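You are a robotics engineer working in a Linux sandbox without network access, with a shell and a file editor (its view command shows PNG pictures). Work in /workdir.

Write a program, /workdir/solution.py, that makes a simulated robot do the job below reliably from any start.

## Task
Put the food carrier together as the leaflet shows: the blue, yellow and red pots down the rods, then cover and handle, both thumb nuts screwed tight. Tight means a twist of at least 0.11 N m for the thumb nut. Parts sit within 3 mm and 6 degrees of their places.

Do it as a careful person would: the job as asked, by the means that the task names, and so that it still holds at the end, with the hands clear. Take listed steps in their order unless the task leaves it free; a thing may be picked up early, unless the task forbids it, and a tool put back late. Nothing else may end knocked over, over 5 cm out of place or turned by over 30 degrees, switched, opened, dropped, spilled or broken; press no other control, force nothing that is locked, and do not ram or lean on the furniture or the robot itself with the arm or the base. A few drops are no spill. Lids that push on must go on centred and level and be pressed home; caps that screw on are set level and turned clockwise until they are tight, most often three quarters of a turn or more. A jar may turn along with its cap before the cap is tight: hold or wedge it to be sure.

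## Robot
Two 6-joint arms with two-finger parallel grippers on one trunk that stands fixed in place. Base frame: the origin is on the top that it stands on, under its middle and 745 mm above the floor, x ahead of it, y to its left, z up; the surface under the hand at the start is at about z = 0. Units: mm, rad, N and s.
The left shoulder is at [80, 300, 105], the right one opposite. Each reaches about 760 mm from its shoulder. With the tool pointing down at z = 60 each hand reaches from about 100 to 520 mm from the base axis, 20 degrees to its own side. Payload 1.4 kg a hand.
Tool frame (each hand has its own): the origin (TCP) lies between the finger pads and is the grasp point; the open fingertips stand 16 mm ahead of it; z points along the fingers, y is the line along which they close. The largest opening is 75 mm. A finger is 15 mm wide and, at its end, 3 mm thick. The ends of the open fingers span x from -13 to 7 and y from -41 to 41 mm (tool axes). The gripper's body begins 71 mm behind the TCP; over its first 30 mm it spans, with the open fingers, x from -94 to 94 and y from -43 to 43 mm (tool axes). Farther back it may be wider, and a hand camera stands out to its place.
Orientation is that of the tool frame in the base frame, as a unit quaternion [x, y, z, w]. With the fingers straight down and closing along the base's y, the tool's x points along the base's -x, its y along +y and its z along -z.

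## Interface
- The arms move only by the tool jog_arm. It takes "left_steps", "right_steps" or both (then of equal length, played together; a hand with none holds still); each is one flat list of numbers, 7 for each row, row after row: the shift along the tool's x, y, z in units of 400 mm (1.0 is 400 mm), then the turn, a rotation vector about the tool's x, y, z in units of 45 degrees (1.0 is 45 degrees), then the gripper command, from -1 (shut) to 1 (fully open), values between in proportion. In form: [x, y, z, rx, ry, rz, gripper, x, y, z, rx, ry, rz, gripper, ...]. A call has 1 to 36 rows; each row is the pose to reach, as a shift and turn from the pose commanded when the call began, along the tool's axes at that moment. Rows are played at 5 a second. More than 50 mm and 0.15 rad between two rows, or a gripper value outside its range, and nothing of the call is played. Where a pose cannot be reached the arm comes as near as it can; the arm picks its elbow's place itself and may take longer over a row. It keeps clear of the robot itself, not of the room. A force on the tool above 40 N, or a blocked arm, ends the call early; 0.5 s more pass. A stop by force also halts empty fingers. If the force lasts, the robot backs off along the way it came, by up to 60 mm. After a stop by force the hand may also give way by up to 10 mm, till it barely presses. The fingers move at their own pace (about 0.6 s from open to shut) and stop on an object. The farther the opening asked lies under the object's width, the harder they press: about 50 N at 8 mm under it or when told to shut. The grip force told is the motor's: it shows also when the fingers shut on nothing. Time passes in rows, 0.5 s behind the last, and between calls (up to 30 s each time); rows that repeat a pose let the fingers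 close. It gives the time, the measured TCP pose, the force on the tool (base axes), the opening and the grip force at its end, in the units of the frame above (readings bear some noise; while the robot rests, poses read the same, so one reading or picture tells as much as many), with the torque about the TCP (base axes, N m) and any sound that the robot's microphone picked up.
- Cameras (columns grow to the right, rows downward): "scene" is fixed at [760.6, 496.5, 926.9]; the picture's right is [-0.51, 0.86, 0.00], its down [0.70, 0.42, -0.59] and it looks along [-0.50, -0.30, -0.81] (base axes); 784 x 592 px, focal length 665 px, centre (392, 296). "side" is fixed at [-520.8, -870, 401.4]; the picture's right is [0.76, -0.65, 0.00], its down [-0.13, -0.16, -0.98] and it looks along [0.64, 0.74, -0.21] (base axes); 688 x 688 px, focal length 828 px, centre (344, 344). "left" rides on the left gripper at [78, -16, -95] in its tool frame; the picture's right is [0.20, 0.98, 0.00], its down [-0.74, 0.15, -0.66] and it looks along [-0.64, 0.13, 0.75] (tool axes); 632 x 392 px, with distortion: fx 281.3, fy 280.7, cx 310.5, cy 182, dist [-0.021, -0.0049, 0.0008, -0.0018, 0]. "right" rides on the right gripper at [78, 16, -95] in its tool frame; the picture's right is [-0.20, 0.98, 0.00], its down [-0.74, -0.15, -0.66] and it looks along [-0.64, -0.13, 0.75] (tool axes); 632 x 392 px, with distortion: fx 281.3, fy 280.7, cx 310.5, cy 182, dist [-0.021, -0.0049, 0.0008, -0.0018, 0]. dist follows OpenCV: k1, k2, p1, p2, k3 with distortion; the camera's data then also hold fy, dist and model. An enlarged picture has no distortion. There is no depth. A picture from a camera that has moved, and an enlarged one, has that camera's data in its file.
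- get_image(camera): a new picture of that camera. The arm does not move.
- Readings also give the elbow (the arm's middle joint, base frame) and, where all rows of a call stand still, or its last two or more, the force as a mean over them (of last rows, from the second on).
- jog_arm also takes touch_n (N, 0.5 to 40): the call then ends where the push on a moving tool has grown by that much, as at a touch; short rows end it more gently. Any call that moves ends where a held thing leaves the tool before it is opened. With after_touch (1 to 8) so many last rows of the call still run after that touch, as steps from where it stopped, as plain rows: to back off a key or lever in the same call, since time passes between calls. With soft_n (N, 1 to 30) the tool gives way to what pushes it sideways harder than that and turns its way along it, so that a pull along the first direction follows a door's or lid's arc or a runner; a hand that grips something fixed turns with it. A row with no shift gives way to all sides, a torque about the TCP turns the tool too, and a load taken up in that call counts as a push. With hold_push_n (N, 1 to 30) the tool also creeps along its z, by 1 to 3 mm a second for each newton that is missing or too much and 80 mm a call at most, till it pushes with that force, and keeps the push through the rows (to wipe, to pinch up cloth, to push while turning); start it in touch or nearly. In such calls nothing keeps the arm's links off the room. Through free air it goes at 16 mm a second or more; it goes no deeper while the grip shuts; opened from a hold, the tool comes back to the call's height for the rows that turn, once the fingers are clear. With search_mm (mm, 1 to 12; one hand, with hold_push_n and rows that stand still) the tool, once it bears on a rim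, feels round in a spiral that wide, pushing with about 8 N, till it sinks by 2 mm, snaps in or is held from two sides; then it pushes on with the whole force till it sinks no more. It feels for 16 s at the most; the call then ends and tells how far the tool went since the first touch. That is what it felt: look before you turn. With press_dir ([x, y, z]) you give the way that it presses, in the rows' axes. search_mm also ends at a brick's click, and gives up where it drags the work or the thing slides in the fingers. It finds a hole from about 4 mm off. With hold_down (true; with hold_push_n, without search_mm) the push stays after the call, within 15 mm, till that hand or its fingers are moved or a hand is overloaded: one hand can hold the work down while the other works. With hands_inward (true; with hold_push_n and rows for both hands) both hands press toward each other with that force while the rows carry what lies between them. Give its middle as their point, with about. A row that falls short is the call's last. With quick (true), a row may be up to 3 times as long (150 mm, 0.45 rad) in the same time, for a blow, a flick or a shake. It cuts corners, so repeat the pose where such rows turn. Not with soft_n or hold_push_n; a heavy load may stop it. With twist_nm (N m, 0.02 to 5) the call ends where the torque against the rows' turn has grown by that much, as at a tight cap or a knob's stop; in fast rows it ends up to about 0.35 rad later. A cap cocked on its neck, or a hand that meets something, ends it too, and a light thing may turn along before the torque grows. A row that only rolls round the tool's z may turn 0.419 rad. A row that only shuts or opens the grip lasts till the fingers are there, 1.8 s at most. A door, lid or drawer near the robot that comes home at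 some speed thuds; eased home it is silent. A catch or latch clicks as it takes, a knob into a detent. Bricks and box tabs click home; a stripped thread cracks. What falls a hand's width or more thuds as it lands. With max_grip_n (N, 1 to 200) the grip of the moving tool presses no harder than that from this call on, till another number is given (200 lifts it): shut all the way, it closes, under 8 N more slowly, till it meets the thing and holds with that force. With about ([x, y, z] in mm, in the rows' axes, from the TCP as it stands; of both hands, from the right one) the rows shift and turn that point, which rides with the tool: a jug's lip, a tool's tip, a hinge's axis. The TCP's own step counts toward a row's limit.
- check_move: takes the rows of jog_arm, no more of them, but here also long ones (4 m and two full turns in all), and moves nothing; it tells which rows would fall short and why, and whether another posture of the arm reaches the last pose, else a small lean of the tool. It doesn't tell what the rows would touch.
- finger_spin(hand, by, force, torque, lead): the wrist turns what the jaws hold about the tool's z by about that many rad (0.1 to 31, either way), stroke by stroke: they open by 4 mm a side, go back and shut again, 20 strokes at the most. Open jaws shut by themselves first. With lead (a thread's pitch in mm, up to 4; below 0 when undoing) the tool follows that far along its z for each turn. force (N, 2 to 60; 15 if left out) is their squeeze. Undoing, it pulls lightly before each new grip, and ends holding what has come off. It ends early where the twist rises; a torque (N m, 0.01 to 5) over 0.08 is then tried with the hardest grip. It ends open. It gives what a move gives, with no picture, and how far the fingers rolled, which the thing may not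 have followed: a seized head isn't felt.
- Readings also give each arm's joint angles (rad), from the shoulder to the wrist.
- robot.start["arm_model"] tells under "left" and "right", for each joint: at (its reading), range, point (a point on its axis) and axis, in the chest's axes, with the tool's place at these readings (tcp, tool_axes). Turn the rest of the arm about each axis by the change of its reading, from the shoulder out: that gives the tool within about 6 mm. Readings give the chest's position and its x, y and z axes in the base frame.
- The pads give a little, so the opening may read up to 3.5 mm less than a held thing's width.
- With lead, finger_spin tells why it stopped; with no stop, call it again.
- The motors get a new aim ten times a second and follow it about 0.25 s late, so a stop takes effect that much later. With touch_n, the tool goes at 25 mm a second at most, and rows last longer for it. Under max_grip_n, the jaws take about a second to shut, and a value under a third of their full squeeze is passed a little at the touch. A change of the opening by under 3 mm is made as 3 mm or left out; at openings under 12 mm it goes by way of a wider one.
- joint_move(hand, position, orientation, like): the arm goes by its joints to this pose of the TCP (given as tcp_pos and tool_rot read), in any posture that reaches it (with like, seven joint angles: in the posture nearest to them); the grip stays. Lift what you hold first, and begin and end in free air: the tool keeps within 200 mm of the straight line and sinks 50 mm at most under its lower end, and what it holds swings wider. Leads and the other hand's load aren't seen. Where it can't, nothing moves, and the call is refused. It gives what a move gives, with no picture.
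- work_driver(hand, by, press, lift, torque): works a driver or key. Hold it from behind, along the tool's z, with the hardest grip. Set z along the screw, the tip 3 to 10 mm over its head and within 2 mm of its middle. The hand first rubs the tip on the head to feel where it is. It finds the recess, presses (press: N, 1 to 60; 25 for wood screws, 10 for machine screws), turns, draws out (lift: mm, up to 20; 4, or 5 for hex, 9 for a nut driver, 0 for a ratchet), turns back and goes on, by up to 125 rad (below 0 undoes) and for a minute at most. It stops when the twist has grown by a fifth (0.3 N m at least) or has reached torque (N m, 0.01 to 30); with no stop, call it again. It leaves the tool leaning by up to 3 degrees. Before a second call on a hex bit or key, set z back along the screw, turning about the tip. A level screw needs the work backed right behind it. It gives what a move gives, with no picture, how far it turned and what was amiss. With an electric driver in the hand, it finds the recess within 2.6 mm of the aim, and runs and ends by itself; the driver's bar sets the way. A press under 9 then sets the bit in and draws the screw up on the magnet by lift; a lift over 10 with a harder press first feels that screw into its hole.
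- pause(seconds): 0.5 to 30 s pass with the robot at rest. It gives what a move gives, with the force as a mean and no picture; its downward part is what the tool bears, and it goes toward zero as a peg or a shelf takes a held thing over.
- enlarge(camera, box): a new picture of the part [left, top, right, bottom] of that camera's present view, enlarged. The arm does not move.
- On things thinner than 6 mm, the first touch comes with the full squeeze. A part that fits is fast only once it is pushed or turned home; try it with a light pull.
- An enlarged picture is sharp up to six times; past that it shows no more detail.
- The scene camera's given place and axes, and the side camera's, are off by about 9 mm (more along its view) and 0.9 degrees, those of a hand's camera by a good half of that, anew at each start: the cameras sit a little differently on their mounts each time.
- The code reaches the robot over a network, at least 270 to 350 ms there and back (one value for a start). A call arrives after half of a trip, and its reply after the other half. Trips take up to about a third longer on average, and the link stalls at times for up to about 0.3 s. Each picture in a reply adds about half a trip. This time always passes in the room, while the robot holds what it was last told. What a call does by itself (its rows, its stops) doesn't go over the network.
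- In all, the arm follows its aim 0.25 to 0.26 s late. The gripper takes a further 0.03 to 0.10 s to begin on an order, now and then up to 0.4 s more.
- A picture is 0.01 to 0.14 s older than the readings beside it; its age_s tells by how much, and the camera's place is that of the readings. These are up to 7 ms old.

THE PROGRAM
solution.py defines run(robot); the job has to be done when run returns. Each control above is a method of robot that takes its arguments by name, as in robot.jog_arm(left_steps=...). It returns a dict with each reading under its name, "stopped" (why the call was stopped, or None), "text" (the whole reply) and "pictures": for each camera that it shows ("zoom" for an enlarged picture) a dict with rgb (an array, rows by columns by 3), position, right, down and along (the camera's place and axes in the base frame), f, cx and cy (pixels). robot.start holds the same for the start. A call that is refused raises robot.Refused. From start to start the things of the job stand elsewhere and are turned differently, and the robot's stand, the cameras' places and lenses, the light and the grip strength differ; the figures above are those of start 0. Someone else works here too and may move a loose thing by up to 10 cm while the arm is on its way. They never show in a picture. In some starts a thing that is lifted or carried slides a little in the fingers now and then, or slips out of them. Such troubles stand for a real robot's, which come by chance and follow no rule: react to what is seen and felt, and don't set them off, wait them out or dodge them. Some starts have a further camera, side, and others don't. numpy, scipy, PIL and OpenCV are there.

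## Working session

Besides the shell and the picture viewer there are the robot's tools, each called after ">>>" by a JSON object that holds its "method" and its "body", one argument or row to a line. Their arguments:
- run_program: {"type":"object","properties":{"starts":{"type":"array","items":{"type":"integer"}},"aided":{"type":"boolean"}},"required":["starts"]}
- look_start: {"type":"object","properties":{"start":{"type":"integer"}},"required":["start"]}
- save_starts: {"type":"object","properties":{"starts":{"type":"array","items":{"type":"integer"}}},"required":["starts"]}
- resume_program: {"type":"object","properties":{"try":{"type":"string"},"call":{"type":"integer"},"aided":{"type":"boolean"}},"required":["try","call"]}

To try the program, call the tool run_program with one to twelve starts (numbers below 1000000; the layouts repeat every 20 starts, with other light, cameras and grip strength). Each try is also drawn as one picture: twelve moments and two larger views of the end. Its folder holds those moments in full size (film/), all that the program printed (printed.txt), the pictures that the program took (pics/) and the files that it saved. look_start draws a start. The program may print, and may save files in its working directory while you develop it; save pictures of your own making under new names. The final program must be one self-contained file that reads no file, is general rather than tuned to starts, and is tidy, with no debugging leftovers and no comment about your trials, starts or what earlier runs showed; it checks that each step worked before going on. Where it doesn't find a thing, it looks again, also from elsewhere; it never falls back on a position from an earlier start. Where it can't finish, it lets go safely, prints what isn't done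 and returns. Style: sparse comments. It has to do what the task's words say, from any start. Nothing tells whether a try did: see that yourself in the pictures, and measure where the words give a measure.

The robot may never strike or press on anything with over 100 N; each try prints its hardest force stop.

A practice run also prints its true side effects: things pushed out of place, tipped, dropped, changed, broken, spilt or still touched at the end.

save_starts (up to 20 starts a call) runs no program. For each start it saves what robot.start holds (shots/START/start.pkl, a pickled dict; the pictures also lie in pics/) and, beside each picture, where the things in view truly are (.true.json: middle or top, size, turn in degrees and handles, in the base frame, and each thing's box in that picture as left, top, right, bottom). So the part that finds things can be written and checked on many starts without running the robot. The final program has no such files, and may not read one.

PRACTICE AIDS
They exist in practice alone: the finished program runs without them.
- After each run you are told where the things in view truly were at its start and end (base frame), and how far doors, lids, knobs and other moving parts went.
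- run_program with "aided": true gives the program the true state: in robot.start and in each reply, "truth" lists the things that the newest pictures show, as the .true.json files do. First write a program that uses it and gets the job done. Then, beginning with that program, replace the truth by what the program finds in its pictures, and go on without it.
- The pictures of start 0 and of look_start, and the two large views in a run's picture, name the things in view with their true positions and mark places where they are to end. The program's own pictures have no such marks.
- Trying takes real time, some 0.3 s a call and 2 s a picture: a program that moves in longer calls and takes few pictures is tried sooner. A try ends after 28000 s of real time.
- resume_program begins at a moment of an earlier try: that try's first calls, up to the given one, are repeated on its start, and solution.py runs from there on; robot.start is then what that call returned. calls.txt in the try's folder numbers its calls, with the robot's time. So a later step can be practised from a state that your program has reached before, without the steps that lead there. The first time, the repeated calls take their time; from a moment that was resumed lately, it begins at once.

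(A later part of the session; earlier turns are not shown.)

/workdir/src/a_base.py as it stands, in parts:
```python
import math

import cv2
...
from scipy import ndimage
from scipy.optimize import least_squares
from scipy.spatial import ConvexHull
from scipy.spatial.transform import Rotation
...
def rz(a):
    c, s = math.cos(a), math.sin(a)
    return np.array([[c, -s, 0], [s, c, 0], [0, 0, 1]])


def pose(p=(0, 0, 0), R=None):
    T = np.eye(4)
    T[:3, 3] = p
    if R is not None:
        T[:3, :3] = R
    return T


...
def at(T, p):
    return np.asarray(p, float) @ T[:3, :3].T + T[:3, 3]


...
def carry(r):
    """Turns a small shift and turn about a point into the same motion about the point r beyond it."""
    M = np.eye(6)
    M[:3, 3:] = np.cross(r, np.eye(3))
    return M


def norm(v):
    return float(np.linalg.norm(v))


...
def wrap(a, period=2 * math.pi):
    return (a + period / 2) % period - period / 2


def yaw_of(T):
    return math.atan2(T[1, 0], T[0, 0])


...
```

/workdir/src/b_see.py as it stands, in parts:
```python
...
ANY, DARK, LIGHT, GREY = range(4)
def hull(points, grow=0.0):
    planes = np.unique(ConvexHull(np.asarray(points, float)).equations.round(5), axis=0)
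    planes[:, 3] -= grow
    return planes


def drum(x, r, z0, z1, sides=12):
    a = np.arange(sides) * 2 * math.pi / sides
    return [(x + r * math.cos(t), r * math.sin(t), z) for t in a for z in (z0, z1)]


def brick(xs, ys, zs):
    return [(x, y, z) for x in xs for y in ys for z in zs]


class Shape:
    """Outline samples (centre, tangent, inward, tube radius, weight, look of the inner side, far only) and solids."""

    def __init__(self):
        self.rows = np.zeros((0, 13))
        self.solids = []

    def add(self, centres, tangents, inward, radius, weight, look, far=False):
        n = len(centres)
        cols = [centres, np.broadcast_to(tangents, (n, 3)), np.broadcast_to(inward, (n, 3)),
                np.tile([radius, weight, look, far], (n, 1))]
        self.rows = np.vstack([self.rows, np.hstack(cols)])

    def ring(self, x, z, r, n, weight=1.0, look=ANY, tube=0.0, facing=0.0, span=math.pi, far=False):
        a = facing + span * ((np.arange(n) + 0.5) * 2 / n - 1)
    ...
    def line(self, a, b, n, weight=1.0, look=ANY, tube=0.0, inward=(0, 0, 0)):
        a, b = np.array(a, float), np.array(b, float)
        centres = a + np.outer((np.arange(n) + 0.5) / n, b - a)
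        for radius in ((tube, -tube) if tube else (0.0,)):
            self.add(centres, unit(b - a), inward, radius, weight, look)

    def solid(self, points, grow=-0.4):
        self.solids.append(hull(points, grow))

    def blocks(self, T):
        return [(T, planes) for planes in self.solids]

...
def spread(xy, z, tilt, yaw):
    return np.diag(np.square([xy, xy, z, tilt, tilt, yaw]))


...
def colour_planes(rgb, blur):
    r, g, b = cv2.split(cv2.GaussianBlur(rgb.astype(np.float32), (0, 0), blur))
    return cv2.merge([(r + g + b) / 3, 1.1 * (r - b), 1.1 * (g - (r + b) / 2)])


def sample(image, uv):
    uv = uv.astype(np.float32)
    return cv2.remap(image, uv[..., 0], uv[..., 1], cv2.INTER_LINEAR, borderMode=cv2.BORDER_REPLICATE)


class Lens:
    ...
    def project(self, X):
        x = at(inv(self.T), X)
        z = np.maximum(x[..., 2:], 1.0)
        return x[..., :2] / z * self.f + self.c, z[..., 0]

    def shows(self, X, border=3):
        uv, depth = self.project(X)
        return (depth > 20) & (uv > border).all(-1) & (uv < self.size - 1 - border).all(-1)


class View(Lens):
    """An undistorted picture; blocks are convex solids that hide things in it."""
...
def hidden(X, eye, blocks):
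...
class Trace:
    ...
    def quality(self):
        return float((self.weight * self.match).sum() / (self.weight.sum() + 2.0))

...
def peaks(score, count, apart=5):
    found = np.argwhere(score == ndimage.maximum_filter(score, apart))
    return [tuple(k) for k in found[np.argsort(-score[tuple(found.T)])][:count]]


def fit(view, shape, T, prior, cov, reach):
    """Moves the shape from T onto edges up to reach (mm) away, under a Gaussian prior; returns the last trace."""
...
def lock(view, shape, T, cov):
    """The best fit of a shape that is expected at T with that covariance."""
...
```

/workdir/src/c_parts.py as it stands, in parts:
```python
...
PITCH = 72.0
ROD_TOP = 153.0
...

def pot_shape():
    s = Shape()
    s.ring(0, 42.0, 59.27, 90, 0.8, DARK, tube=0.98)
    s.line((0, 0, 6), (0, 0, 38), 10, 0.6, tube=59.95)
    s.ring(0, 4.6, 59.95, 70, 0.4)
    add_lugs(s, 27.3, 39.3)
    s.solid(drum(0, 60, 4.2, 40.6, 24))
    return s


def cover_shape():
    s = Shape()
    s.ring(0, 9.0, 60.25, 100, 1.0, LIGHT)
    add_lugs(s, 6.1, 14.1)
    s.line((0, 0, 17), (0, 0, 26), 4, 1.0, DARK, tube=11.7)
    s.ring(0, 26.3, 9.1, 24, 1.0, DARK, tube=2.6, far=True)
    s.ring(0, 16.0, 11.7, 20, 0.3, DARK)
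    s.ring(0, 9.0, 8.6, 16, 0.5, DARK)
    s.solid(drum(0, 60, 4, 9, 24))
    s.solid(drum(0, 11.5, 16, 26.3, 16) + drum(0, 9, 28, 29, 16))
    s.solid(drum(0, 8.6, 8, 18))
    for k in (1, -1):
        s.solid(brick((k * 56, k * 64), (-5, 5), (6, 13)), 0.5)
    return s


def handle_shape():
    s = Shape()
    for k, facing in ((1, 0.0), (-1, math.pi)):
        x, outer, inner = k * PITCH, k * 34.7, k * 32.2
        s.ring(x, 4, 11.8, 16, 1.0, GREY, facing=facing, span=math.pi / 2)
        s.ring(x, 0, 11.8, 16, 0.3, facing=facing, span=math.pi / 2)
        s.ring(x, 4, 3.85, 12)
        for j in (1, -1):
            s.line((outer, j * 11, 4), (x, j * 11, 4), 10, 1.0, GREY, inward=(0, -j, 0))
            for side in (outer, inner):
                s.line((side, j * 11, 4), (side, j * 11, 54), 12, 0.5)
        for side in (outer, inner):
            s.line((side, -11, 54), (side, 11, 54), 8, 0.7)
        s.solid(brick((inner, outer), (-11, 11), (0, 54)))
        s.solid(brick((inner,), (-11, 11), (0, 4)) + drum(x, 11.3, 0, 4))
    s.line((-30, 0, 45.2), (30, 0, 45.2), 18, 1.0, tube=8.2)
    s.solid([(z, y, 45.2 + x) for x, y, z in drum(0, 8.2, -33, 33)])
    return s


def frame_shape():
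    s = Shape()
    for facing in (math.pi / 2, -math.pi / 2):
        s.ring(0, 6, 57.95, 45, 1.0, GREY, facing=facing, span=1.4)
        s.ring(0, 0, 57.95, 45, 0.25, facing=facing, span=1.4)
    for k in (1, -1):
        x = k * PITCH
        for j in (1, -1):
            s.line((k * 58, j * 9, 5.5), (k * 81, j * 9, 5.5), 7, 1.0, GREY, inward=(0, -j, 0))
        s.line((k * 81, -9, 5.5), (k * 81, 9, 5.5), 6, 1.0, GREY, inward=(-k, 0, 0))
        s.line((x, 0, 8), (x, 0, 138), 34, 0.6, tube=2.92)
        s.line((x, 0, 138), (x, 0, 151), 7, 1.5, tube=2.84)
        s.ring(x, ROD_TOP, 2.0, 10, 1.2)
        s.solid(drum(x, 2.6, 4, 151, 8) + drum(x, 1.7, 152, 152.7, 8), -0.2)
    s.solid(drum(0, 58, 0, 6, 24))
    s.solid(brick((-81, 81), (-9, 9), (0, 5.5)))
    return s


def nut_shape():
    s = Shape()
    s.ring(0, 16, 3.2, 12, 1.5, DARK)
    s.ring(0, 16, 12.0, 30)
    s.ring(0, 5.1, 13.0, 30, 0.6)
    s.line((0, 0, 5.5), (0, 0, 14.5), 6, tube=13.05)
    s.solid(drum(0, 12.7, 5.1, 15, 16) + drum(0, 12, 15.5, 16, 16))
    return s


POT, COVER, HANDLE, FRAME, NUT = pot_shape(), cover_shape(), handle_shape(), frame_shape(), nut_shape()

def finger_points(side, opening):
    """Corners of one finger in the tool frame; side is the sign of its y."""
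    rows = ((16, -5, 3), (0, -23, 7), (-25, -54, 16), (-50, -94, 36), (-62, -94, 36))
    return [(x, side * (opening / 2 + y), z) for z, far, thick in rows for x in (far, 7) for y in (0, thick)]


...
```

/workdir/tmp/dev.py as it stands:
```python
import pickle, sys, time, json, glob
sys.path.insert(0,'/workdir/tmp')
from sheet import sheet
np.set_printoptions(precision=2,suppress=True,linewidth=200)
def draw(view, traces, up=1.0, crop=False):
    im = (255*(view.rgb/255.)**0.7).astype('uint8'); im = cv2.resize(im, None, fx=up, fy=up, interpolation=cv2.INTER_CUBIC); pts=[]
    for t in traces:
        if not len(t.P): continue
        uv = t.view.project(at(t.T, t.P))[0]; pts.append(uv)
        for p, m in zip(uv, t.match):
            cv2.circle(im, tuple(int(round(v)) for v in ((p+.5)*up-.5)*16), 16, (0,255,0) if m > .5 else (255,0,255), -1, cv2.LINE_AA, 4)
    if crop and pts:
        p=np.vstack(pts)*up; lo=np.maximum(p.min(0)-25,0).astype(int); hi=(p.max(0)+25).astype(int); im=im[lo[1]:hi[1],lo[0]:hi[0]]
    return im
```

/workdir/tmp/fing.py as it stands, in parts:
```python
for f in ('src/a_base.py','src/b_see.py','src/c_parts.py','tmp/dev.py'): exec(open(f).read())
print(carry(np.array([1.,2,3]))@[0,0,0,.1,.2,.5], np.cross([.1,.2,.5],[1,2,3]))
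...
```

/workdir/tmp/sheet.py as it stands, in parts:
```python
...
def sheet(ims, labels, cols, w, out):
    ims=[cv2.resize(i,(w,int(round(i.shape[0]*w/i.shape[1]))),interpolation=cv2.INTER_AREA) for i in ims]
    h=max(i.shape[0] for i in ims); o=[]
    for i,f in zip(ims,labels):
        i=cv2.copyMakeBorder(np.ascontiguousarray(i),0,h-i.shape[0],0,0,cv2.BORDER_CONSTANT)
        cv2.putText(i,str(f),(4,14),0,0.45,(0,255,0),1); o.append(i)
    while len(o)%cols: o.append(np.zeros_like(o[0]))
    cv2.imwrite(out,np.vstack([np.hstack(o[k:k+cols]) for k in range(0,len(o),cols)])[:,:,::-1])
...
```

```bash
cd /workdir; python3 - <<'E'
s=open('src/b_see.py').read()
s=s.replace('''    """Outline samples (centre, tangent, inward, tube radius, weight, look of the inner side, far only) and solids."""

    def __init__(self):
        self.rows = np.zeros((0, 13))
        self.solids = []
''','''    """A model: outline samples, solids that hide things, upright posts to steer clear of, balls that fill it."""

    def __init__(self, plane=0.0, posts=(), balls=()):
        # Columns: centre, tangent, inward, tube radius, weight, look of the inner side, far side only.
        self.rows = np.zeros((0, 13))
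        self.solids = []
        self.plane = plane
        self.posts = np.array(posts, float)
        self.balls = np.array(balls, float)
''')
s+='''

def candidates(view, shape, z, low, high, count):
    """Likely poses of a shape that stands at height z between the corners low and high, best first."""
    step, half = 2.0, 45
    xs, ys = (np.arange(a - half * step, b + half * step, step) for a, b in zip(low, high))
    X = np.stack(np.broadcast_arrays(xs[None], ys[:, None], z + shape.plane), -1)
    uv, depth = view.project(X)
    seen = view.shows(X)
    if not seen.any():
        return []
    flat = sample(colour_planes(view.rgb, max(0.6, 0.35 * step * view.f[0] / np.median(depth[seen]))), uv)
    gy, gx = np.gradient(flat, axis=(0, 1))
    power = (gx * gx + gy * gy).sum(-1) + (0.035 * (flat[..., 0] + 25)) ** 2
    field = [cv2.GaussianBlur(seen * g.sum(-1) / power, (0, 0), 0.7) for g in (gy * gy - gx * gx, -2 * gx * gy)]
    rows = shape.rows[(np.abs(shape.rows[:, 2] - shape.plane) < 5.5) & (np.abs(shape.rows[:, 5]) < 0.1)]
    yaws = np.radians(np.arange(0, 180, 5) if np.ptp(rows[:, 0]) > 40 else [0])
    scores = []
    for yaw in yaws:
        x, y = np.round(rows[:, :3] @ rz(yaw).T / step + half).astype(int).T[:2]
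        angle = 2 * (np.arctan2(rows[:, 4], rows[:, 3]) + yaw)
        score = 0
        for channel, wave in zip(field, (np.cos(angle), np.sin(angle))):
            stamp = np.zeros((2 * half + 1,) * 2, np.float32)
            np.add.at(stamp, (y, x), wave * rows[:, 10] / rows[:, 10].sum())
            score = score + cv2.matchTemplate(channel.astype(np.float32), stamp, cv2.TM_CCORR)
        scores.append(score)
    best = np.argmax(scores, 0)
    return [pose([xs[j + half], ys[i + half], z], rz(yaws[best[i, j]])) for i, j in peaks(np.max(scores, 0), count, 11)]
'''
open('src/b_see.py','w').write(s)

s=open('src/c_parts.py').read()
s=s.replace('''def pot_shape():
    s = Shape()
''','''def round_posts(radius, top, lug_top):
    return [(0, 0, top, radius)] + [(k * PITCH, 0, lug_top, 8.5) for k in (1, -1)]


def round_balls(z, r, lug_z):
    return ([(x, y, z, r) for x, y, _ in drum(0, 61 - r, 0, 0, 10)[::2] + [(0, 0, 0)]]
            + [(k * PITCH, 0, lug_z, 10) for k in (1, -1)])


def pot_shape():
    s = Shape(41.0, round_posts(61, 43, 39.3), round_balls(21, 25, 33))
''').replace('''def cover_shape():
    s = Shape()
''','''def cover_shape():
    s = Shape(10.0, round_posts(61, 9, 14.1) + [(0, 0, 29, 12)], round_balls(10, 16, 10))
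''').replace('''def handle_shape():
    s = Shape()
''','''def handle_shape():
    posts = [(k * 33.5, y, 54, 2.5) for k in (1, -1) for y in (-9, -4.5, 0, 4.5, 9)]
    posts += [(x, 0, 54, 8.5) for x in (-24, -12, 0, 12, 24)] + [(x, 0, 4, 11.8) for x in (-72, -60, -46, 46, 60, 72)]
    s = Shape(4.0, posts, [(x, 0, 6, 13) for x in (-72, -54, -36, 36, 54, 72)] + [(x, 0, 40, 18) for x in (-25, 0, 25)])
''').replace('''def frame_shape():
    s = Shape()
''','''def frame_shape():
    s = Shape(6.0, round_posts(58, 6, 6) + [(k * PITCH, 0, ROD_TOP, 3) for k in (1, -1)])
''').replace('''def nut_shape():
    s = Shape()
''','''def nut_shape():
    s = Shape(16.0, [(0, 0, 16, 13)], [(0, 0, 9, 14)])
''')
s=s[:s.index('def finger_points')]+'''def fingertip_shape(opening):
    """The open fingers as the hand's own camera sees them, in the tool frame."""
    back = ((12, 2.85), (5, 4.1), (-3, 5.55), (-10, 6.8), (-15, 8.4), (-20, 10.55), (-26, 13.1))
    far = ((12, -7.3), (5, -13.6), (0, -17.7), (-10, -24.5), (-22, -32.9))
    s = Shape()
    for k in (1, -1):
        y = k * opening / 2
        for (z0, t0), (z1, t1) in zip(back, back[1:]):
            s.line((7.25, y + k * t0, z0), (7.25, y + k * t1, z1), 5, 1.0, DARK, inward=(0, -k, 0))
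        for (z0, x0), (z1, x1) in zip(far, far[1:]):
            s.line((x0, y, z0), (x1, y, z1), 6, 1.0, DARK, inward=(0, k, 0))
        s.line((7, y + k * 0.5, 15.3), (7, y + k * 2, 15.3), 3, 3.0, DARK, inward=(0, 0, -1))
        s.solid([(x, y + k * t, z) for z, end, thick in ((12, -3, 1.5), (0, -12, 3.5), (-26, -30, 9))
                 for x in (end, 4.5) for t in (0.6, thick)], -0.5)
    return s


# Sections of a finger: z, x of its far edge, thickness. Its near edge is at x = 8.
FINGER = np.array([(16, -6, 2.5), (0, -21, 5), (-12, -36, 8), (-25, -54, 14), (-50, -94, 34), (-62, -94, 36)])


@functools.lru_cache(maxsize=None)
def hand_solids(side, opening):
    fingers = [[(x, k * (opening / 2 + y), z) for z, far, thick in part for x in (far, 8) for y in (0, thick)]
               for k in (1, -1) for part in (FINGER[:3], FINGER[2:])]
    body = [brick((-94, 10), (-45, 45), (-100, -60)), drum(-44, 36, -200, -100)]
    camera = [brick((10, 92), (-16 * side - 12, -16 * side + 12), (-116, -92))]
    return [hull(points, 1.0) for points in fingers + body + camera]


@functools.lru_cache(maxsize=None)
def hand_balls(side, opening):
    balls = []
    for z in (14.5, 11, 6, 0, -7, -15, -24, -34, -45, -55):
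        far, thick = (np.interp(-z, -FINGER[:, 0], FINGER[:, k]) for k in (1, 2))
        r = thick / 2
        for x in np.linspace(far + r, 8 - r, 4):
            balls += [(x, k * (opening / 2 + r), z, r) for k in (1, -1)]
    balls += [(-44 + x, y, -84, 20) for x, y, _ in drum(0, 32, 0, 0, 10)[::2]]
    balls += [(-44, 0, -120, 40), (-44, 0, -166, 45)]
    balls += [(x, -16 * side * x / 80, -102, r) for x, r in ((20, 16), (42, 16), (62, 16), (80, 22))]
    return np.array(balls, float)


# Balls along the upper arm, the forearm and the wrist, each with the index of its link.
LINK_BALLS = ([(1, (0, 0, z), 45) for z in range(0, 265, 44)]
              + [(2, (-60, 0, z), 42) for z in range(45, 246, 40)] + [(3, (0, 0, 40), 42)])
LINK_SOLIDS = [(1, hull(drum(0, 42, -30, 295))), (2, hull(drum(-60, 40, 10, 275))), (3, hull(drum(0, 42, 0, 105)))]
'''
open('src/c_parts.py','w').write(s)
s=open('src/a_base.py').read()
s=s.replace("import math\n","import functools\nimport math\n").replace("from scipy.optimize import least_squares\n","from scipy.linalg import block_diag\n")
open('src/a_base.py','w').write(s)
E
cat > tmp/det.py <<'E'
for f in ('src/a_base.py','src/b_see.py','src/c_parts.py','tmp/dev.py'): exec(open(f).read())
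SH={'pot':POT,'cover':COVER,'handle':HANDLE,'frame':FRAME,'nut':NUT}
for n in map(int,sys.argv[1:]):
    st=pickle.load(open(f'shots/{n}/start.pkl','rb')); v=View(st['pictures']['scene']); tr=json.load(open(glob.glob(f'shots/{n}/pics/*scene.true.json')[0]))['things']
    C=v.T; print('start',n)
    for k,s in SH.items():
        t0=time.time(); z=0 if k=='frame' else 5
        cs=candidates(v,s,z,(180,-450),(540,720),7); o=[]
        for T in cs:
            cov=spread(3,3,.003,.08)+carry(T[:3,3]-C[:3,3])@spread(1,1,.001,.001)@carry(T[:3,3]-C[:3,3]).T+spread(0,12,.012,0)
            t=fit(v,s,T,T,cov,4.0)
            m=min((x for x in tr if 'centre' in x and any(w in x['name'] for w in SH) and 'tray' not in x['name']),key=lambda x:norm(np.array(x['centre'][:2])-T[:2,3])); d=norm(np.array(m['centre'][:2])-T[:2,3])
            o.append((f"*{t.quality():.2f}({math.degrees(wrap(yaw_of(t.T)-math.radians(m['yaw']),math.pi)):.0f})" if k in m['name'] and d<35 else f"{t.quality():.2f}"+(m['name'].split()[-1][0] if d<50 else '')))
        print('  ',k,' '.join(o),'%.1fs'%(time.time()-t0))
E
python3 tmp/det.py 0 1 2 3 4 5 6 7
```

```text
start 0
   pot *0.76(-1) *0.78(-1) *0.75(-1) 0.67c 0.51f 0.48p *0.40(55) 0.3s
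   cover *0.79(-1) 0.65p 0.64p 0.59p 0.46f 0.43p 0.36p 0.3s
   handle *0.79(-1) 0.42c 0.45 0.44n 0.37c 0.36 0.35 0.3s
   frame *0.81(-1) 0.43p 0.39c 0.41p 0.37p 0.47p 0.32 0.3s
   nut *0.70(90) *0.69(-90) 0.64 0.63 0.60 0.58 0.61 0.1s
start 1
   pot *0.78(-0) *0.80(-1) *0.75(-1) 0.65c 0.41 0.44f *0.47(-66) 0.3s
   cover 0.67p 0.63p *0.82(-0) 0.65p 0.35p 0.49f 0.46p 0.3s
   handle *0.81(-0) *0.43(13) 0.47 0.42h 0.47 0.47 0.34 0.3s
   frame *0.82(0) 0.48p 0.54c 0.51p 0.47p 0.43p 0.37p 0.3s
   nut *0.70(90) *0.70(-90) 0.65 0.61 0.60 0.58 0.41c 0.1s
start 2
   pot *0.78(-0) *0.80(0) *0.72(0) 0.61c 0.63f 0.42 0.47p 0.3s
   cover 0.71p 0.64p *0.78(-1) 0.63p 0.68f 0.33p 0.46p 0.3s
   handle *0.82(-1) 0.56 0.50 0.41 0.38 0.37 0.51 0.3s
   frame *0.83(0) 0.38p 0.46c 0.34p 0.46p 0.44p 0.39p 0.3s
   nut *0.77(89) *0.77(89) 0.66 0.59 0.64 0.57 0.57 0.1s
start 3
   pot *0.77(0) *0.73(1) 0.63c 0.54 0.43p 0.42p 0.46 0.3s
   cover 0.61p *0.79(-0) 0.63p 0.57f 0.41p 0.42p 0.38p 0.3s
   handle *0.59(-1) *0.40(-15) 0.40 0.51 0.33 0.42 0.49 0.4s
   frame *0.80(-1) 0.40 0.50 0.53c 0.49p 0.36 0.26p 0.3s
   nut 0.70 *0.79(90) 0.66 0.63 0.64 0.44c 0.63 0.1s
start 4
   pot *0.79(-0) *0.78(0) *0.79(-1) 0.66c *0.47(-2) 0.55f *0.48(-2) 0.3s
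   cover 0.69p 0.64p 0.69p *0.82(0) 0.55f 0.40p 0.33p 0.3s
   handle *0.82(-1) 0.51 0.48 0.49 0.44 0.37 0.47 0.3s
   frame *0.79(-1) 0.51c 0.47 0.49p 0.48 0.45p 0.48p 0.3s
   nut *0.72(-89) *0.72(-89) 0.58 0.62 0.59p 0.61 0.49c 0.1s
start 5
   pot *0.78(-0) *0.77(-0) 0.60c *0.69(-0) 0.64f *0.52(-56) 0.38p 0.3s
   cover 0.66p 0.61p *0.76(-1) 0.66f 0.62p 0.35p 0.43p 0.3s
   handle *0.81(-1) 0.56 *0.43(13) 0.42 0.46 0.42 0.43 0.3s
   frame *0.82(0) 0.46p 0.42p 0.46p 0.52p 0.42c 0.40p 0.3s
   nut *0.69(-90) *0.69(90) 0.62 0.58 0.61 0.60 0.61 0.1s
start 6
   pot *0.77(1) *0.80(0) 0.65c *0.74(-0) 0.46f 0.39p *0.42(80) 0.3s
   cover *0.80(0) 0.65p 0.64p 0.63p 0.59f 0.44p 0.31p 0.3s
   handle *0.80(-0) 0.36c 0.42 0.48 0.38 0.35n *0.38(-13) 0.3s
   frame *0.80(0) 0.43p 0.45p 0.46p 0.41p 0.46c 0.36p 0.3s
   nut *0.68(90) *0.68(90) 0.61 0.58 0.58 0.58 0.60 0.1s
start 7
   pot *0.78(1) *0.81(1) *0.79(1) 0.66c 0.52f *0.54(-81) *0.51(-38) 0.3s
   cover 0.69p 0.67p 0.70p *0.78(1) 0.50p 0.54f 0.38p 0.3s
   handle *0.81(1) 0.52 0.53 0.45 0.46n 0.35c 0.34 0.3s
   frame *0.73(1) 0.58p 0.51p 0.46p 0.46p 0.52c 0.38p 0.3s
   nut *0.75(90) *0.71(90) 0.63 0.59 0.61 0.59 0.62 0.1s
```

```bash
cd /workdir; cat >> src/b_see.py <<'E'


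def colour(view, shape, T, points):
    """Hue (degrees), saturation and brightness of those points of a shape that are in sight, or None."""
    X = at(T, points)
    X = X[view.shows(X) & ~hidden(X, view.T[:3, 3], shape.blocks(T) + view.blocks)]
    if len(X) < 3:
        return None
    rgb = np.median(sample(view.rgb, view.project(X)[0][None])[0], 0)
    return cv2.cvtColor(np.float32(rgb[None, None] / 255), cv2.COLOR_RGB2HSV)[0, 0]
E
cat > tmp/det2.py <<'E'
for f in ('src/a_base.py','src/b_see.py','src/c_parts.py','tmp/dev.py'): exec(open(f).read())
SH={'pot':POT,'cover':COVER,'handle':HANDLE,'frame':FRAME,'nut':NUT}
PT={'pot':[drum(0,60.3,14,26,24)],'cover':[drum(0,35,9.5,9.5),drum(0,6,29.5,29.5)+drum(0,12.2,20,24)],'frame':[drum(0,40,6.5,6.5),drum(0,6,6.5,6.5)],'nut':[drum(0,8,16.3,16.3),drum(0,13.2,9,12),drum(0,24,0,0)],'handle':[[(x,y,z+45.2) for x in(-20,0,20) for y,z,_ in drum(0,8.6,0,0)[::2]]]}
R={}
for n in range(20):
    st=pickle.load(open(f'shots/{n}/start.pkl','rb')); v=View(st['pictures']['scene']); tr=json.load(open(glob.glob(f'shots/{n}/pics/*scene.true.json')[0]))['things']
    C=v.T
    for k,s in SH.items():
        z=0 if k=='frame' else 5
        for T in candidates(v,s,z,(180,-450),(540,720),7):
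            cov=spread(3,3,.003,.08)+spread(0,12,.012,0)
            t=fit(v,s,T,T,cov,4.0)
            m=min((x for x in tr if 'centre' in x and any(w in x['name'] for w in SH) and 'tray' not in x['name']),key=lambda x:norm(np.array(x['centre'][:2])-T[:2,3])); d=norm(np.array(m['centre'][:2])-T[:2,3])
            ok=k in m['name'] and d<35 and (k=='nut' or abs(wrap(yaw_of(t.T)-math.radians(m['yaw']),math.pi))<.1)
            if t.quality()>.6 or ok: R.setdefault((k,m['name'] if d<35 else 'none',ok),[]).append([t.quality()]+[x for p in PT[k] for x in (lambda c:c if c is not None else [np.nan]*3)(colour(v,s,t.T,p))])
for k in sorted(R):
    a=np.array(R[k]); a[:,1::3]=wrap(a[:,1::3]-120,360)+120; print(k,len(a),'\n    ',np.nanmin(a,0),'\n    ',np.nanmedian(a,0),'\n    ',np.nanmax(a,0))
print(np.array(R['nut','none',False])[:40]); print(np.array(R['nut','thumb nut',True])[::2])
E
python3 tmp/det2.py
```

```text
('cover', 'blue enamel pot', False) 9 
     [ 0.64 33.85  0.07  0.29 34.74  0.07  0.21] 
     [ 0.67 43.5   0.18  0.36 45.    0.19  0.27] 
     [ 0.68 63.33  0.22  0.48 80.    0.27  0.38]
('cover', 'carrier frame', False) 5 
     [  0.61 -24.     0.01   0.77  42.     0.     0.78] 
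     [  0.65  42.44   0.06   0.94 205.71   0.06   0.95] 
     [  0.68 218.57   0.09   0.95 240.     0.08   0.97]
('cover', 'enamel cover', True) 19 
     [0.74 6.   0.   0.57 0.   0.01 0.09] 
     [ 0.79 49.09  0.06  0.93 46.67  0.08  0.41] 
     [  0.82 257.14   0.21   1.   220.     0.22   0.62]
('cover', 'none', False) 17 
     [ 0.6  34.29  0.01  0.27 35.    0.04  0.23] 
     [ 0.66 42.35  0.12  0.4  40.    0.11  0.35] 
     [  0.74 216.     0.24   0.9  226.67   0.25   0.5 ]
('cover', 'red enamel pot', False) 11 
     [ 0.61 33.33  0.04  0.3  31.76  0.03  0.24] 
     [ 0.64 46.5   0.16  0.36 46.15  0.16  0.4 ] 
     [ 0.67 60.    0.2   0.48 96.    0.22  0.54]
('cover', 'yellow enamel pot', False) 13 
     [ 0.6  32.09  0.02  0.35 28.24  0.03  0.27] 
     [ 0.63 45.    0.1   0.42 48.    0.09  0.48] 
     [  0.69  96.     0.21   0.49 188.57   0.2    0.61]
('frame', 'carrier frame', True) 18 
     [  0.5    0.     0.     0.34 -40.     0.     0.28] 
     [ 0.76 70.    0.03  0.95 52.11  0.02  0.95] 
     [  0.83 280.     0.11   1.   229.09   0.1    1.  ]
('frame', 'none', False) 2 
     [ 0.63 60.    0.03  0.25 60.    0.04  0.25] 
     [  0.71 140.     0.04   0.48 140.     0.05   0.56] 
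     [  0.78 220.     0.05   0.71 220.     0.06   0.87]
('handle', 'carrying handle', True) 19 
     [0.59 9.09 0.14 0.14] 
     [ 0.8  25.91  0.55  0.27] 
     [ 0.82 30.    0.64  0.46]
('handle', 'none', False) 1 
     [ 0.63 23.48  0.36  0.25] 
     [ 0.63 23.48  0.36  0.25] 
     [ 0.63 23.48  0.36  0.25]
('nut', 'none', False) 49 
     [ 0.6   0.    0.    0.25  2.22  0.15  0.19 15.    0.15  0.28] 
     [ 0.62 41.54  0.04  0.86 32.31  0.36  0.37 32.    0.39  0.48] 
     [  0.73 248.57   0.63   1.    52.5    0.7    0.8   49.33   0.58   0.79]
('nut', 'thumb nut', True) 37 
     [ 0.64 37.5   0.27  0.25 26.54  0.24  0.25 10.29  0.26  0.35] 
     [ 0.71 47.27  0.56  0.95 31.6   0.81  0.32 30.61  0.47  0.49] 
     [ 0.79 59.32  0.81  1.   34.92  0.92  0.53 34.21  0.58  0.67]
('pot', 'blue enamel pot', True) 17 
     [  0.47 -45.     0.14   0.18] 
     [0.77 6.32 0.2  0.25] 
     [  0.79 286.67   0.45   0.39]
('pot', 'carrier frame', False) 1 
     [ 0.63 28.99  0.44  0.39] 
     [ 0.63 28.99  0.44  0.39] 
     [ 0.63 28.99  0.44  0.39]
('pot', 'enamel cover', False) 10 
     [ 0.61 28.5   0.32  0.37] 
     [ 0.63 31.15  0.41  0.44] 
     [ 0.66 39.47  0.59  0.59]
('pot', 'none', False) 12 
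     [  0.61 -10.     0.16   0.29] 
     [ 0.64 29.72  0.41  0.45] 
     [ 0.74 48.    0.77  0.64]
('pot', 'red enamel pot', True) 18 
     [ 0.62 12.86  0.49  0.19] 
     [ 0.75 22.54  0.65  0.28] 
     [ 0.79 27.21  0.8   0.46]
('pot', 'yellow enamel pot', True) 20 
     [ 0.48 30.    0.5   0.23] 
     [ 0.78 37.83  0.69  0.37] 
     [ 0.81 40.12  0.78  0.5 ]
[[  0.64  27.1    0.06   0.94  41.67   0.36   0.39  32.     0.38   0.46]
 [  0.63  46.     0.06   0.96  18.16   0.42   0.36  26.32   0.45   0.49]
 [  0.61  27.39   0.09   0.98  29.78   0.45   0.59  28.8    0.31   0.64]
 [  0.65  37.5    0.13   0.25  33.25   0.5    0.32  35.06   0.5    0.35]
 [  0.61  26.     0.15   0.39  31.11   0.31   0.34  27.61   0.54   0.41]
 [  0.61  60.     0.01   0.92   2.22   0.28   0.19  29.49   0.39   0.29]
 [  0.66  53.33   0.04   0.45  33.79   0.45   0.45  36.3    0.47   0.5 ]
 [  0.64  21.82   0.02   0.98  27.86   0.31   0.35  15.79   0.22   0.35]
 [  0.7   38.82   0.04   0.85  31.46   0.52   0.31  33.02   0.58   0.43]
 [  0.66  31.76   0.08   0.85  28.54   0.56   0.29  34.48   0.51   0.34]
 [  0.63  30.91   0.16   0.83  44.4    0.42   0.47  26.53   0.36   0.51]
 [  0.63  28.75   0.13   0.71  40.     0.41   0.44  41.21   0.44   0.44]
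 [  0.63  34.05   0.09   0.8   30.31   0.52   0.37  30.56   0.48   0.44]
 [  0.62  33.33   0.05   0.34  36.36   0.38   0.34  29.5    0.48   0.49]
 [  0.61  34.29   0.03   0.86  30.55   0.42   0.52  33.71   0.26   0.67]
 [  0.62  38.18   0.02   0.98  32.26   0.56   0.33  38.26   0.39   0.35]
 [  0.61  36.92   0.14   0.35  34.88   0.4    0.42  29.58   0.49   0.58]
 [  0.6   41.54   0.03   0.96  35.22   0.39   0.46  29.36   0.38   0.48]
 [  0.61  42.     0.02   0.94  31.87   0.44   0.57  33.33   0.44   0.64]
 [  0.61   0.     0.01   0.96  38.     0.26   0.46  35.29   0.28   0.48]
 [  0.6   31.76   0.04   0.95  28.19   0.3    0.55  31.07   0.17   0.66]
 [  0.63   0.     0.     1.    31.76   0.24   0.41  28.5    0.32   0.49]
 [  0.62  60.     0.     0.96  32.5    0.26   0.54  35.08   0.16   0.79]
 [  0.63  55.     0.04   0.55  36.15   0.29   0.52  36.67   0.42   0.67]
 [  0.65  60.     0.01   0.87  43.33   0.22   0.32  44.08   0.25   0.38]
 [  0.6  169.09   0.03   0.7   37.78   0.18   0.59  35.12   0.47   0.52]
 [  0.64 173.33   0.02   0.95  21.     0.29   0.27  33.49   0.35   0.48]
 [  0.62  78.     0.06   0.33  47.78   0.28   0.37  33.23   0.46   0.56]
 [  0.62 219.     0.04   0.88  30.     0.29   0.25  15.     0.26   0.28]
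 [  0.6   44.     0.06   0.95  30.64   0.5    0.37  32.17   0.35   0.38]
 [  0.67 222.35   0.13   0.5   52.5    0.25   0.38  28.57   0.33   0.5 ]
 [  0.61  38.4    0.06   0.85  31.58   0.31   0.35  49.33   0.25   0.35]
 [  0.63   0.     0.01   0.39  41.67   0.36   0.4   30.46   0.45   0.57]
 [  0.62 165.     0.01   0.96  33.33   0.32   0.5   35.77   0.15   0.69]
 [  0.61 120.     0.     0.99  47.14   0.15   0.36  35.17   0.27   0.42]
 [  0.6  190.91   0.02   0.96  25.5    0.33   0.24  22.86   0.26   0.32]
 [  0.7   42.64   0.63   0.87  37.2    0.7    0.28  32.61   0.4    0.45]
 [  0.61  60.     0.     0.85  30.53   0.32   0.35  42.5    0.27   0.34]
 [  0.61 201.82   0.06   0.38  47.14   0.29   0.38  28.48   0.36   0.53]
 [  0.66  31.3    0.08   0.59  32.31   0.55   0.28  27.57   0.47   0.31]]
[[ 0.7  40.49  0.67  0.97 30.81  0.84  0.35 28.29  0.49  0.56]
 [ 0.69 41.84  0.67  0.9  31.6   0.89  0.29 31.05  0.5   0.45]
 [ 0.77 55.07  0.29  0.98 32.69  0.79  0.33 33.38  0.43  0.6 ]
 [ 0.79 38.24  0.81  0.25 32.87  0.83  0.27 30.61  0.55  0.35]
 [ 0.72 49.79  0.5   0.94 32.31  0.8   0.32 29.26  0.48  0.49]
 [ 0.69 48.17  0.56  1.   31.56  0.81  0.33 29.77  0.5   0.52]
 [ 0.68 47.27  0.54  0.95 33.93  0.8   0.35 30.28  0.41  0.52]
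 [ 0.71 42.24  0.66  0.9  29.76  0.81  0.31 32.23  0.47  0.51]
 [ 0.69 49.    0.49  0.97 32.57  0.82  0.33 31.58  0.47  0.48]
 [ 0.73 48.19  0.55  0.89 33.87  0.87  0.28 31.3   0.4   0.45]
 [ 0.73 59.08  0.27  0.96 30.94  0.76  0.33 29.41  0.39  0.51]
 [ 0.64 38.34  0.72  0.75 32.38  0.82  0.3  29.03  0.52  0.47]
 [ 0.77 55.96  0.39  0.9  30.45  0.85  0.31 30.    0.45  0.47]
 [ 0.72 51.22  0.5   0.97 34.92  0.81  0.29 30.34  0.37  0.48]
 [ 0.64 40.99  0.76  0.26 26.54  0.7   0.29 30.61  0.47  0.41]
 [ 0.74 59.32  0.35  1.   31.66  0.75  0.42 32.73  0.45  0.67]
 [ 0.74 52.94  0.43  1.   30.23  0.8   0.33 33.44  0.43  0.56]
 [ 0.77 38.11  0.78  0.37 32.21  0.9   0.33 29.52  0.56  0.44]
 [ 0.74 40.61  0.72  0.72 32.35  0.9   0.25 34.21  0.53  0.42]]
```

```bash
cd /workdir; cat > tmp/det3.py <<'E'
for f in ('src/a_base.py','src/b_see.py','src/c_parts.py','tmp/dev.py'): exec(open(f).read())
ims=[]
for n in range(20):
    st=pickle.load(open(f'shots/{n}/start.pkl','rb')); v=View(st['pictures']['scene']); tr=json.load(open(glob.glob(f'shots/{n}/pics/*scene.true.json')[0]))['things']; o=[]
    for c in ('blue','yellow','red'):
        m=[x for x in tr if x['name'].startswith(c+' enamel')]
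        if not m: o.append('--'); continue
        m=m[0]; T=pose(m['centre'][:2]+[5],rz(math.radians(m['yaw']))); t=lock(v,POT,T,spread(12,12,.012,.02))
        r=[]
        for z0,z1 in ((10,16),(20,26),(30,35)):
            X=at(t.T,drum(0,60.3,z0,z1,36)); X=X[~hidden(X,v.T[:3,3],POT.blocks(t.T))]; rgb=sample(v.rgb,v.project(X)[0][None])[0].astype(float)+3
            r.append('%.2f/%.2f'%(np.median(rgb[:,1]/rgb[:,0]),np.median(rgb[:,2]/rgb[:,0])))
        o.append('%.2f '%t.quality()+' '.join(r))
        if n in (2,5,9,11,14,17): u=v.project(at(t.T,[0,0,20]))[0].astype(int); ims.append(cv2.getRectSubPix(v.rgb,(120,110),(float(u[0]),float(u[1]))))
    print(n,' | '.join(o))
sheet(ims,['']*len(ims),9,150,'tmp/a.png')
E
rm tmp/a.png; python3 tmp/det3.py
```

```text
0 0.76 0.80/0.75 0.84/0.88 0.88/0.89 | 0.75 0.75/0.41 0.75/0.36 0.78/0.40 | 0.78 0.64/0.39 0.63/0.38 0.62/0.40
1 0.79 0.78/0.61 0.82/0.70 0.86/0.73 | 0.81 0.72/0.33 0.72/0.26 0.73/0.28 | 0.76 0.64/0.39 0.66/0.38 0.65/0.38
2 0.78 0.83/0.70 0.87/0.80 0.90/0.85 | 0.80 0.76/0.36 0.75/0.27 0.77/0.30 | 0.72 0.75/0.49 0.82/0.61 0.83/0.65
3 0.35 0.85/0.92 0.96/0.94 0.97/0.95 | 0.74 0.73/0.38 0.73/0.24 0.74/0.23 | 0.76 0.51/0.28 0.45/0.26 0.42/0.24
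4 0.78 0.79/0.65 0.81/0.67 0.84/0.76 | 0.80 0.74/0.36 0.75/0.28 0.76/0.29 | 0.79 0.63/0.37 0.59/0.32 0.57/0.32
5 0.77 0.78/0.58 0.80/0.61 0.82/0.67 | 0.79 0.71/0.34 0.71/0.26 0.72/0.27 | 0.69 0.74/0.51 0.71/0.42 0.88/0.67
6 0.77 0.82/0.74 0.87/0.79 0.88/0.89 | 0.80 0.76/0.40 0.76/0.33 0.77/0.30 | 0.74 0.71/0.43 0.66/0.39 0.67/0.41
7 0.78 0.82/0.70 0.84/0.69 0.85/0.74 | 0.81 0.76/0.40 0.76/0.35 0.78/0.37 | 0.79 0.69/0.43 0.66/0.41 0.64/0.38
8 0.77 0.82/0.68 0.86/0.81 0.90/1.02 | 0.77 0.76/0.34 0.76/0.28 0.78/0.28 | 0.63 0.61/0.36 0.62/0.44 0.90/0.80
9 0.77 0.88/0.87 0.98/1.06 1.00/1.03 | 0.78 0.78/0.41 0.77/0.38 0.79/0.42 | 0.62 0.72/0.43 0.73/0.47 0.82/0.65
10 0.75 0.83/0.72 0.89/0.86 0.91/1.03 | 0.74 0.76/0.36 0.76/0.31 0.77/0.31 | 0.42 0.71/0.47 0.72/0.58 0.89/0.81
11 0.76 0.81/0.75 0.89/0.94 0.94/0.97 | 0.77 0.72/0.35 0.73/0.31 0.74/0.31 | 0.76 0.63/0.37 0.61/0.35 0.59/0.35
12 0.74 0.83/0.83 0.90/0.93 0.85/0.97 | 0.79 0.75/0.37 0.75/0.31 0.78/0.29 | 0.64 0.62/0.35 0.67/0.46 0.73/0.52
13 0.77 0.86/0.79 0.89/0.86 0.93/1.02 | 0.78 0.75/0.37 0.76/0.34 0.76/0.33 | 0.75 0.71/0.40 0.69/0.43 0.67/0.43
14 0.75 0.88/0.83 0.91/0.92 0.94/1.00 | 0.76 0.79/0.45 0.79/0.40 0.81/0.39 | 0.75 0.68/0.42 0.63/0.37 0.62/0.39
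15 0.38 0.92/0.97 1.00/0.97 1.02/1.01 | 0.55 0.77/0.39 0.77/0.24 0.78/0.24 | 0.75 0.55/0.33 0.48/0.27 0.45/0.27
16 0.78 0.81/0.63 0.84/0.69 0.86/0.77 | 0.81 0.74/0.37 0.74/0.31 0.75/0.28 | 0.75 0.69/0.40 0.68/0.35 0.68/0.41
17 0.75 0.80/0.73 0.83/0.74 0.86/0.80 | 0.79 0.73/0.34 0.73/0.30 0.74/0.27 | 0.75 0.69/0.37 0.67/0.36 0.62/0.35
18 0.37 0.86/0.83 0.93/0.83 0.94/0.84 | 0.66 0.75/0.45 0.72/0.29 0.73/0.25 | 0.74 0.46/0.25 0.42/0.24 0.43/0.25
19 0.80 0.82/0.67 0.84/0.80 0.90/0.92 | 0.79 0.76/0.38 0.75/0.31 0.77/0.31 | 0.75 0.67/0.37 0.68/0.33 0.72/0.44
```

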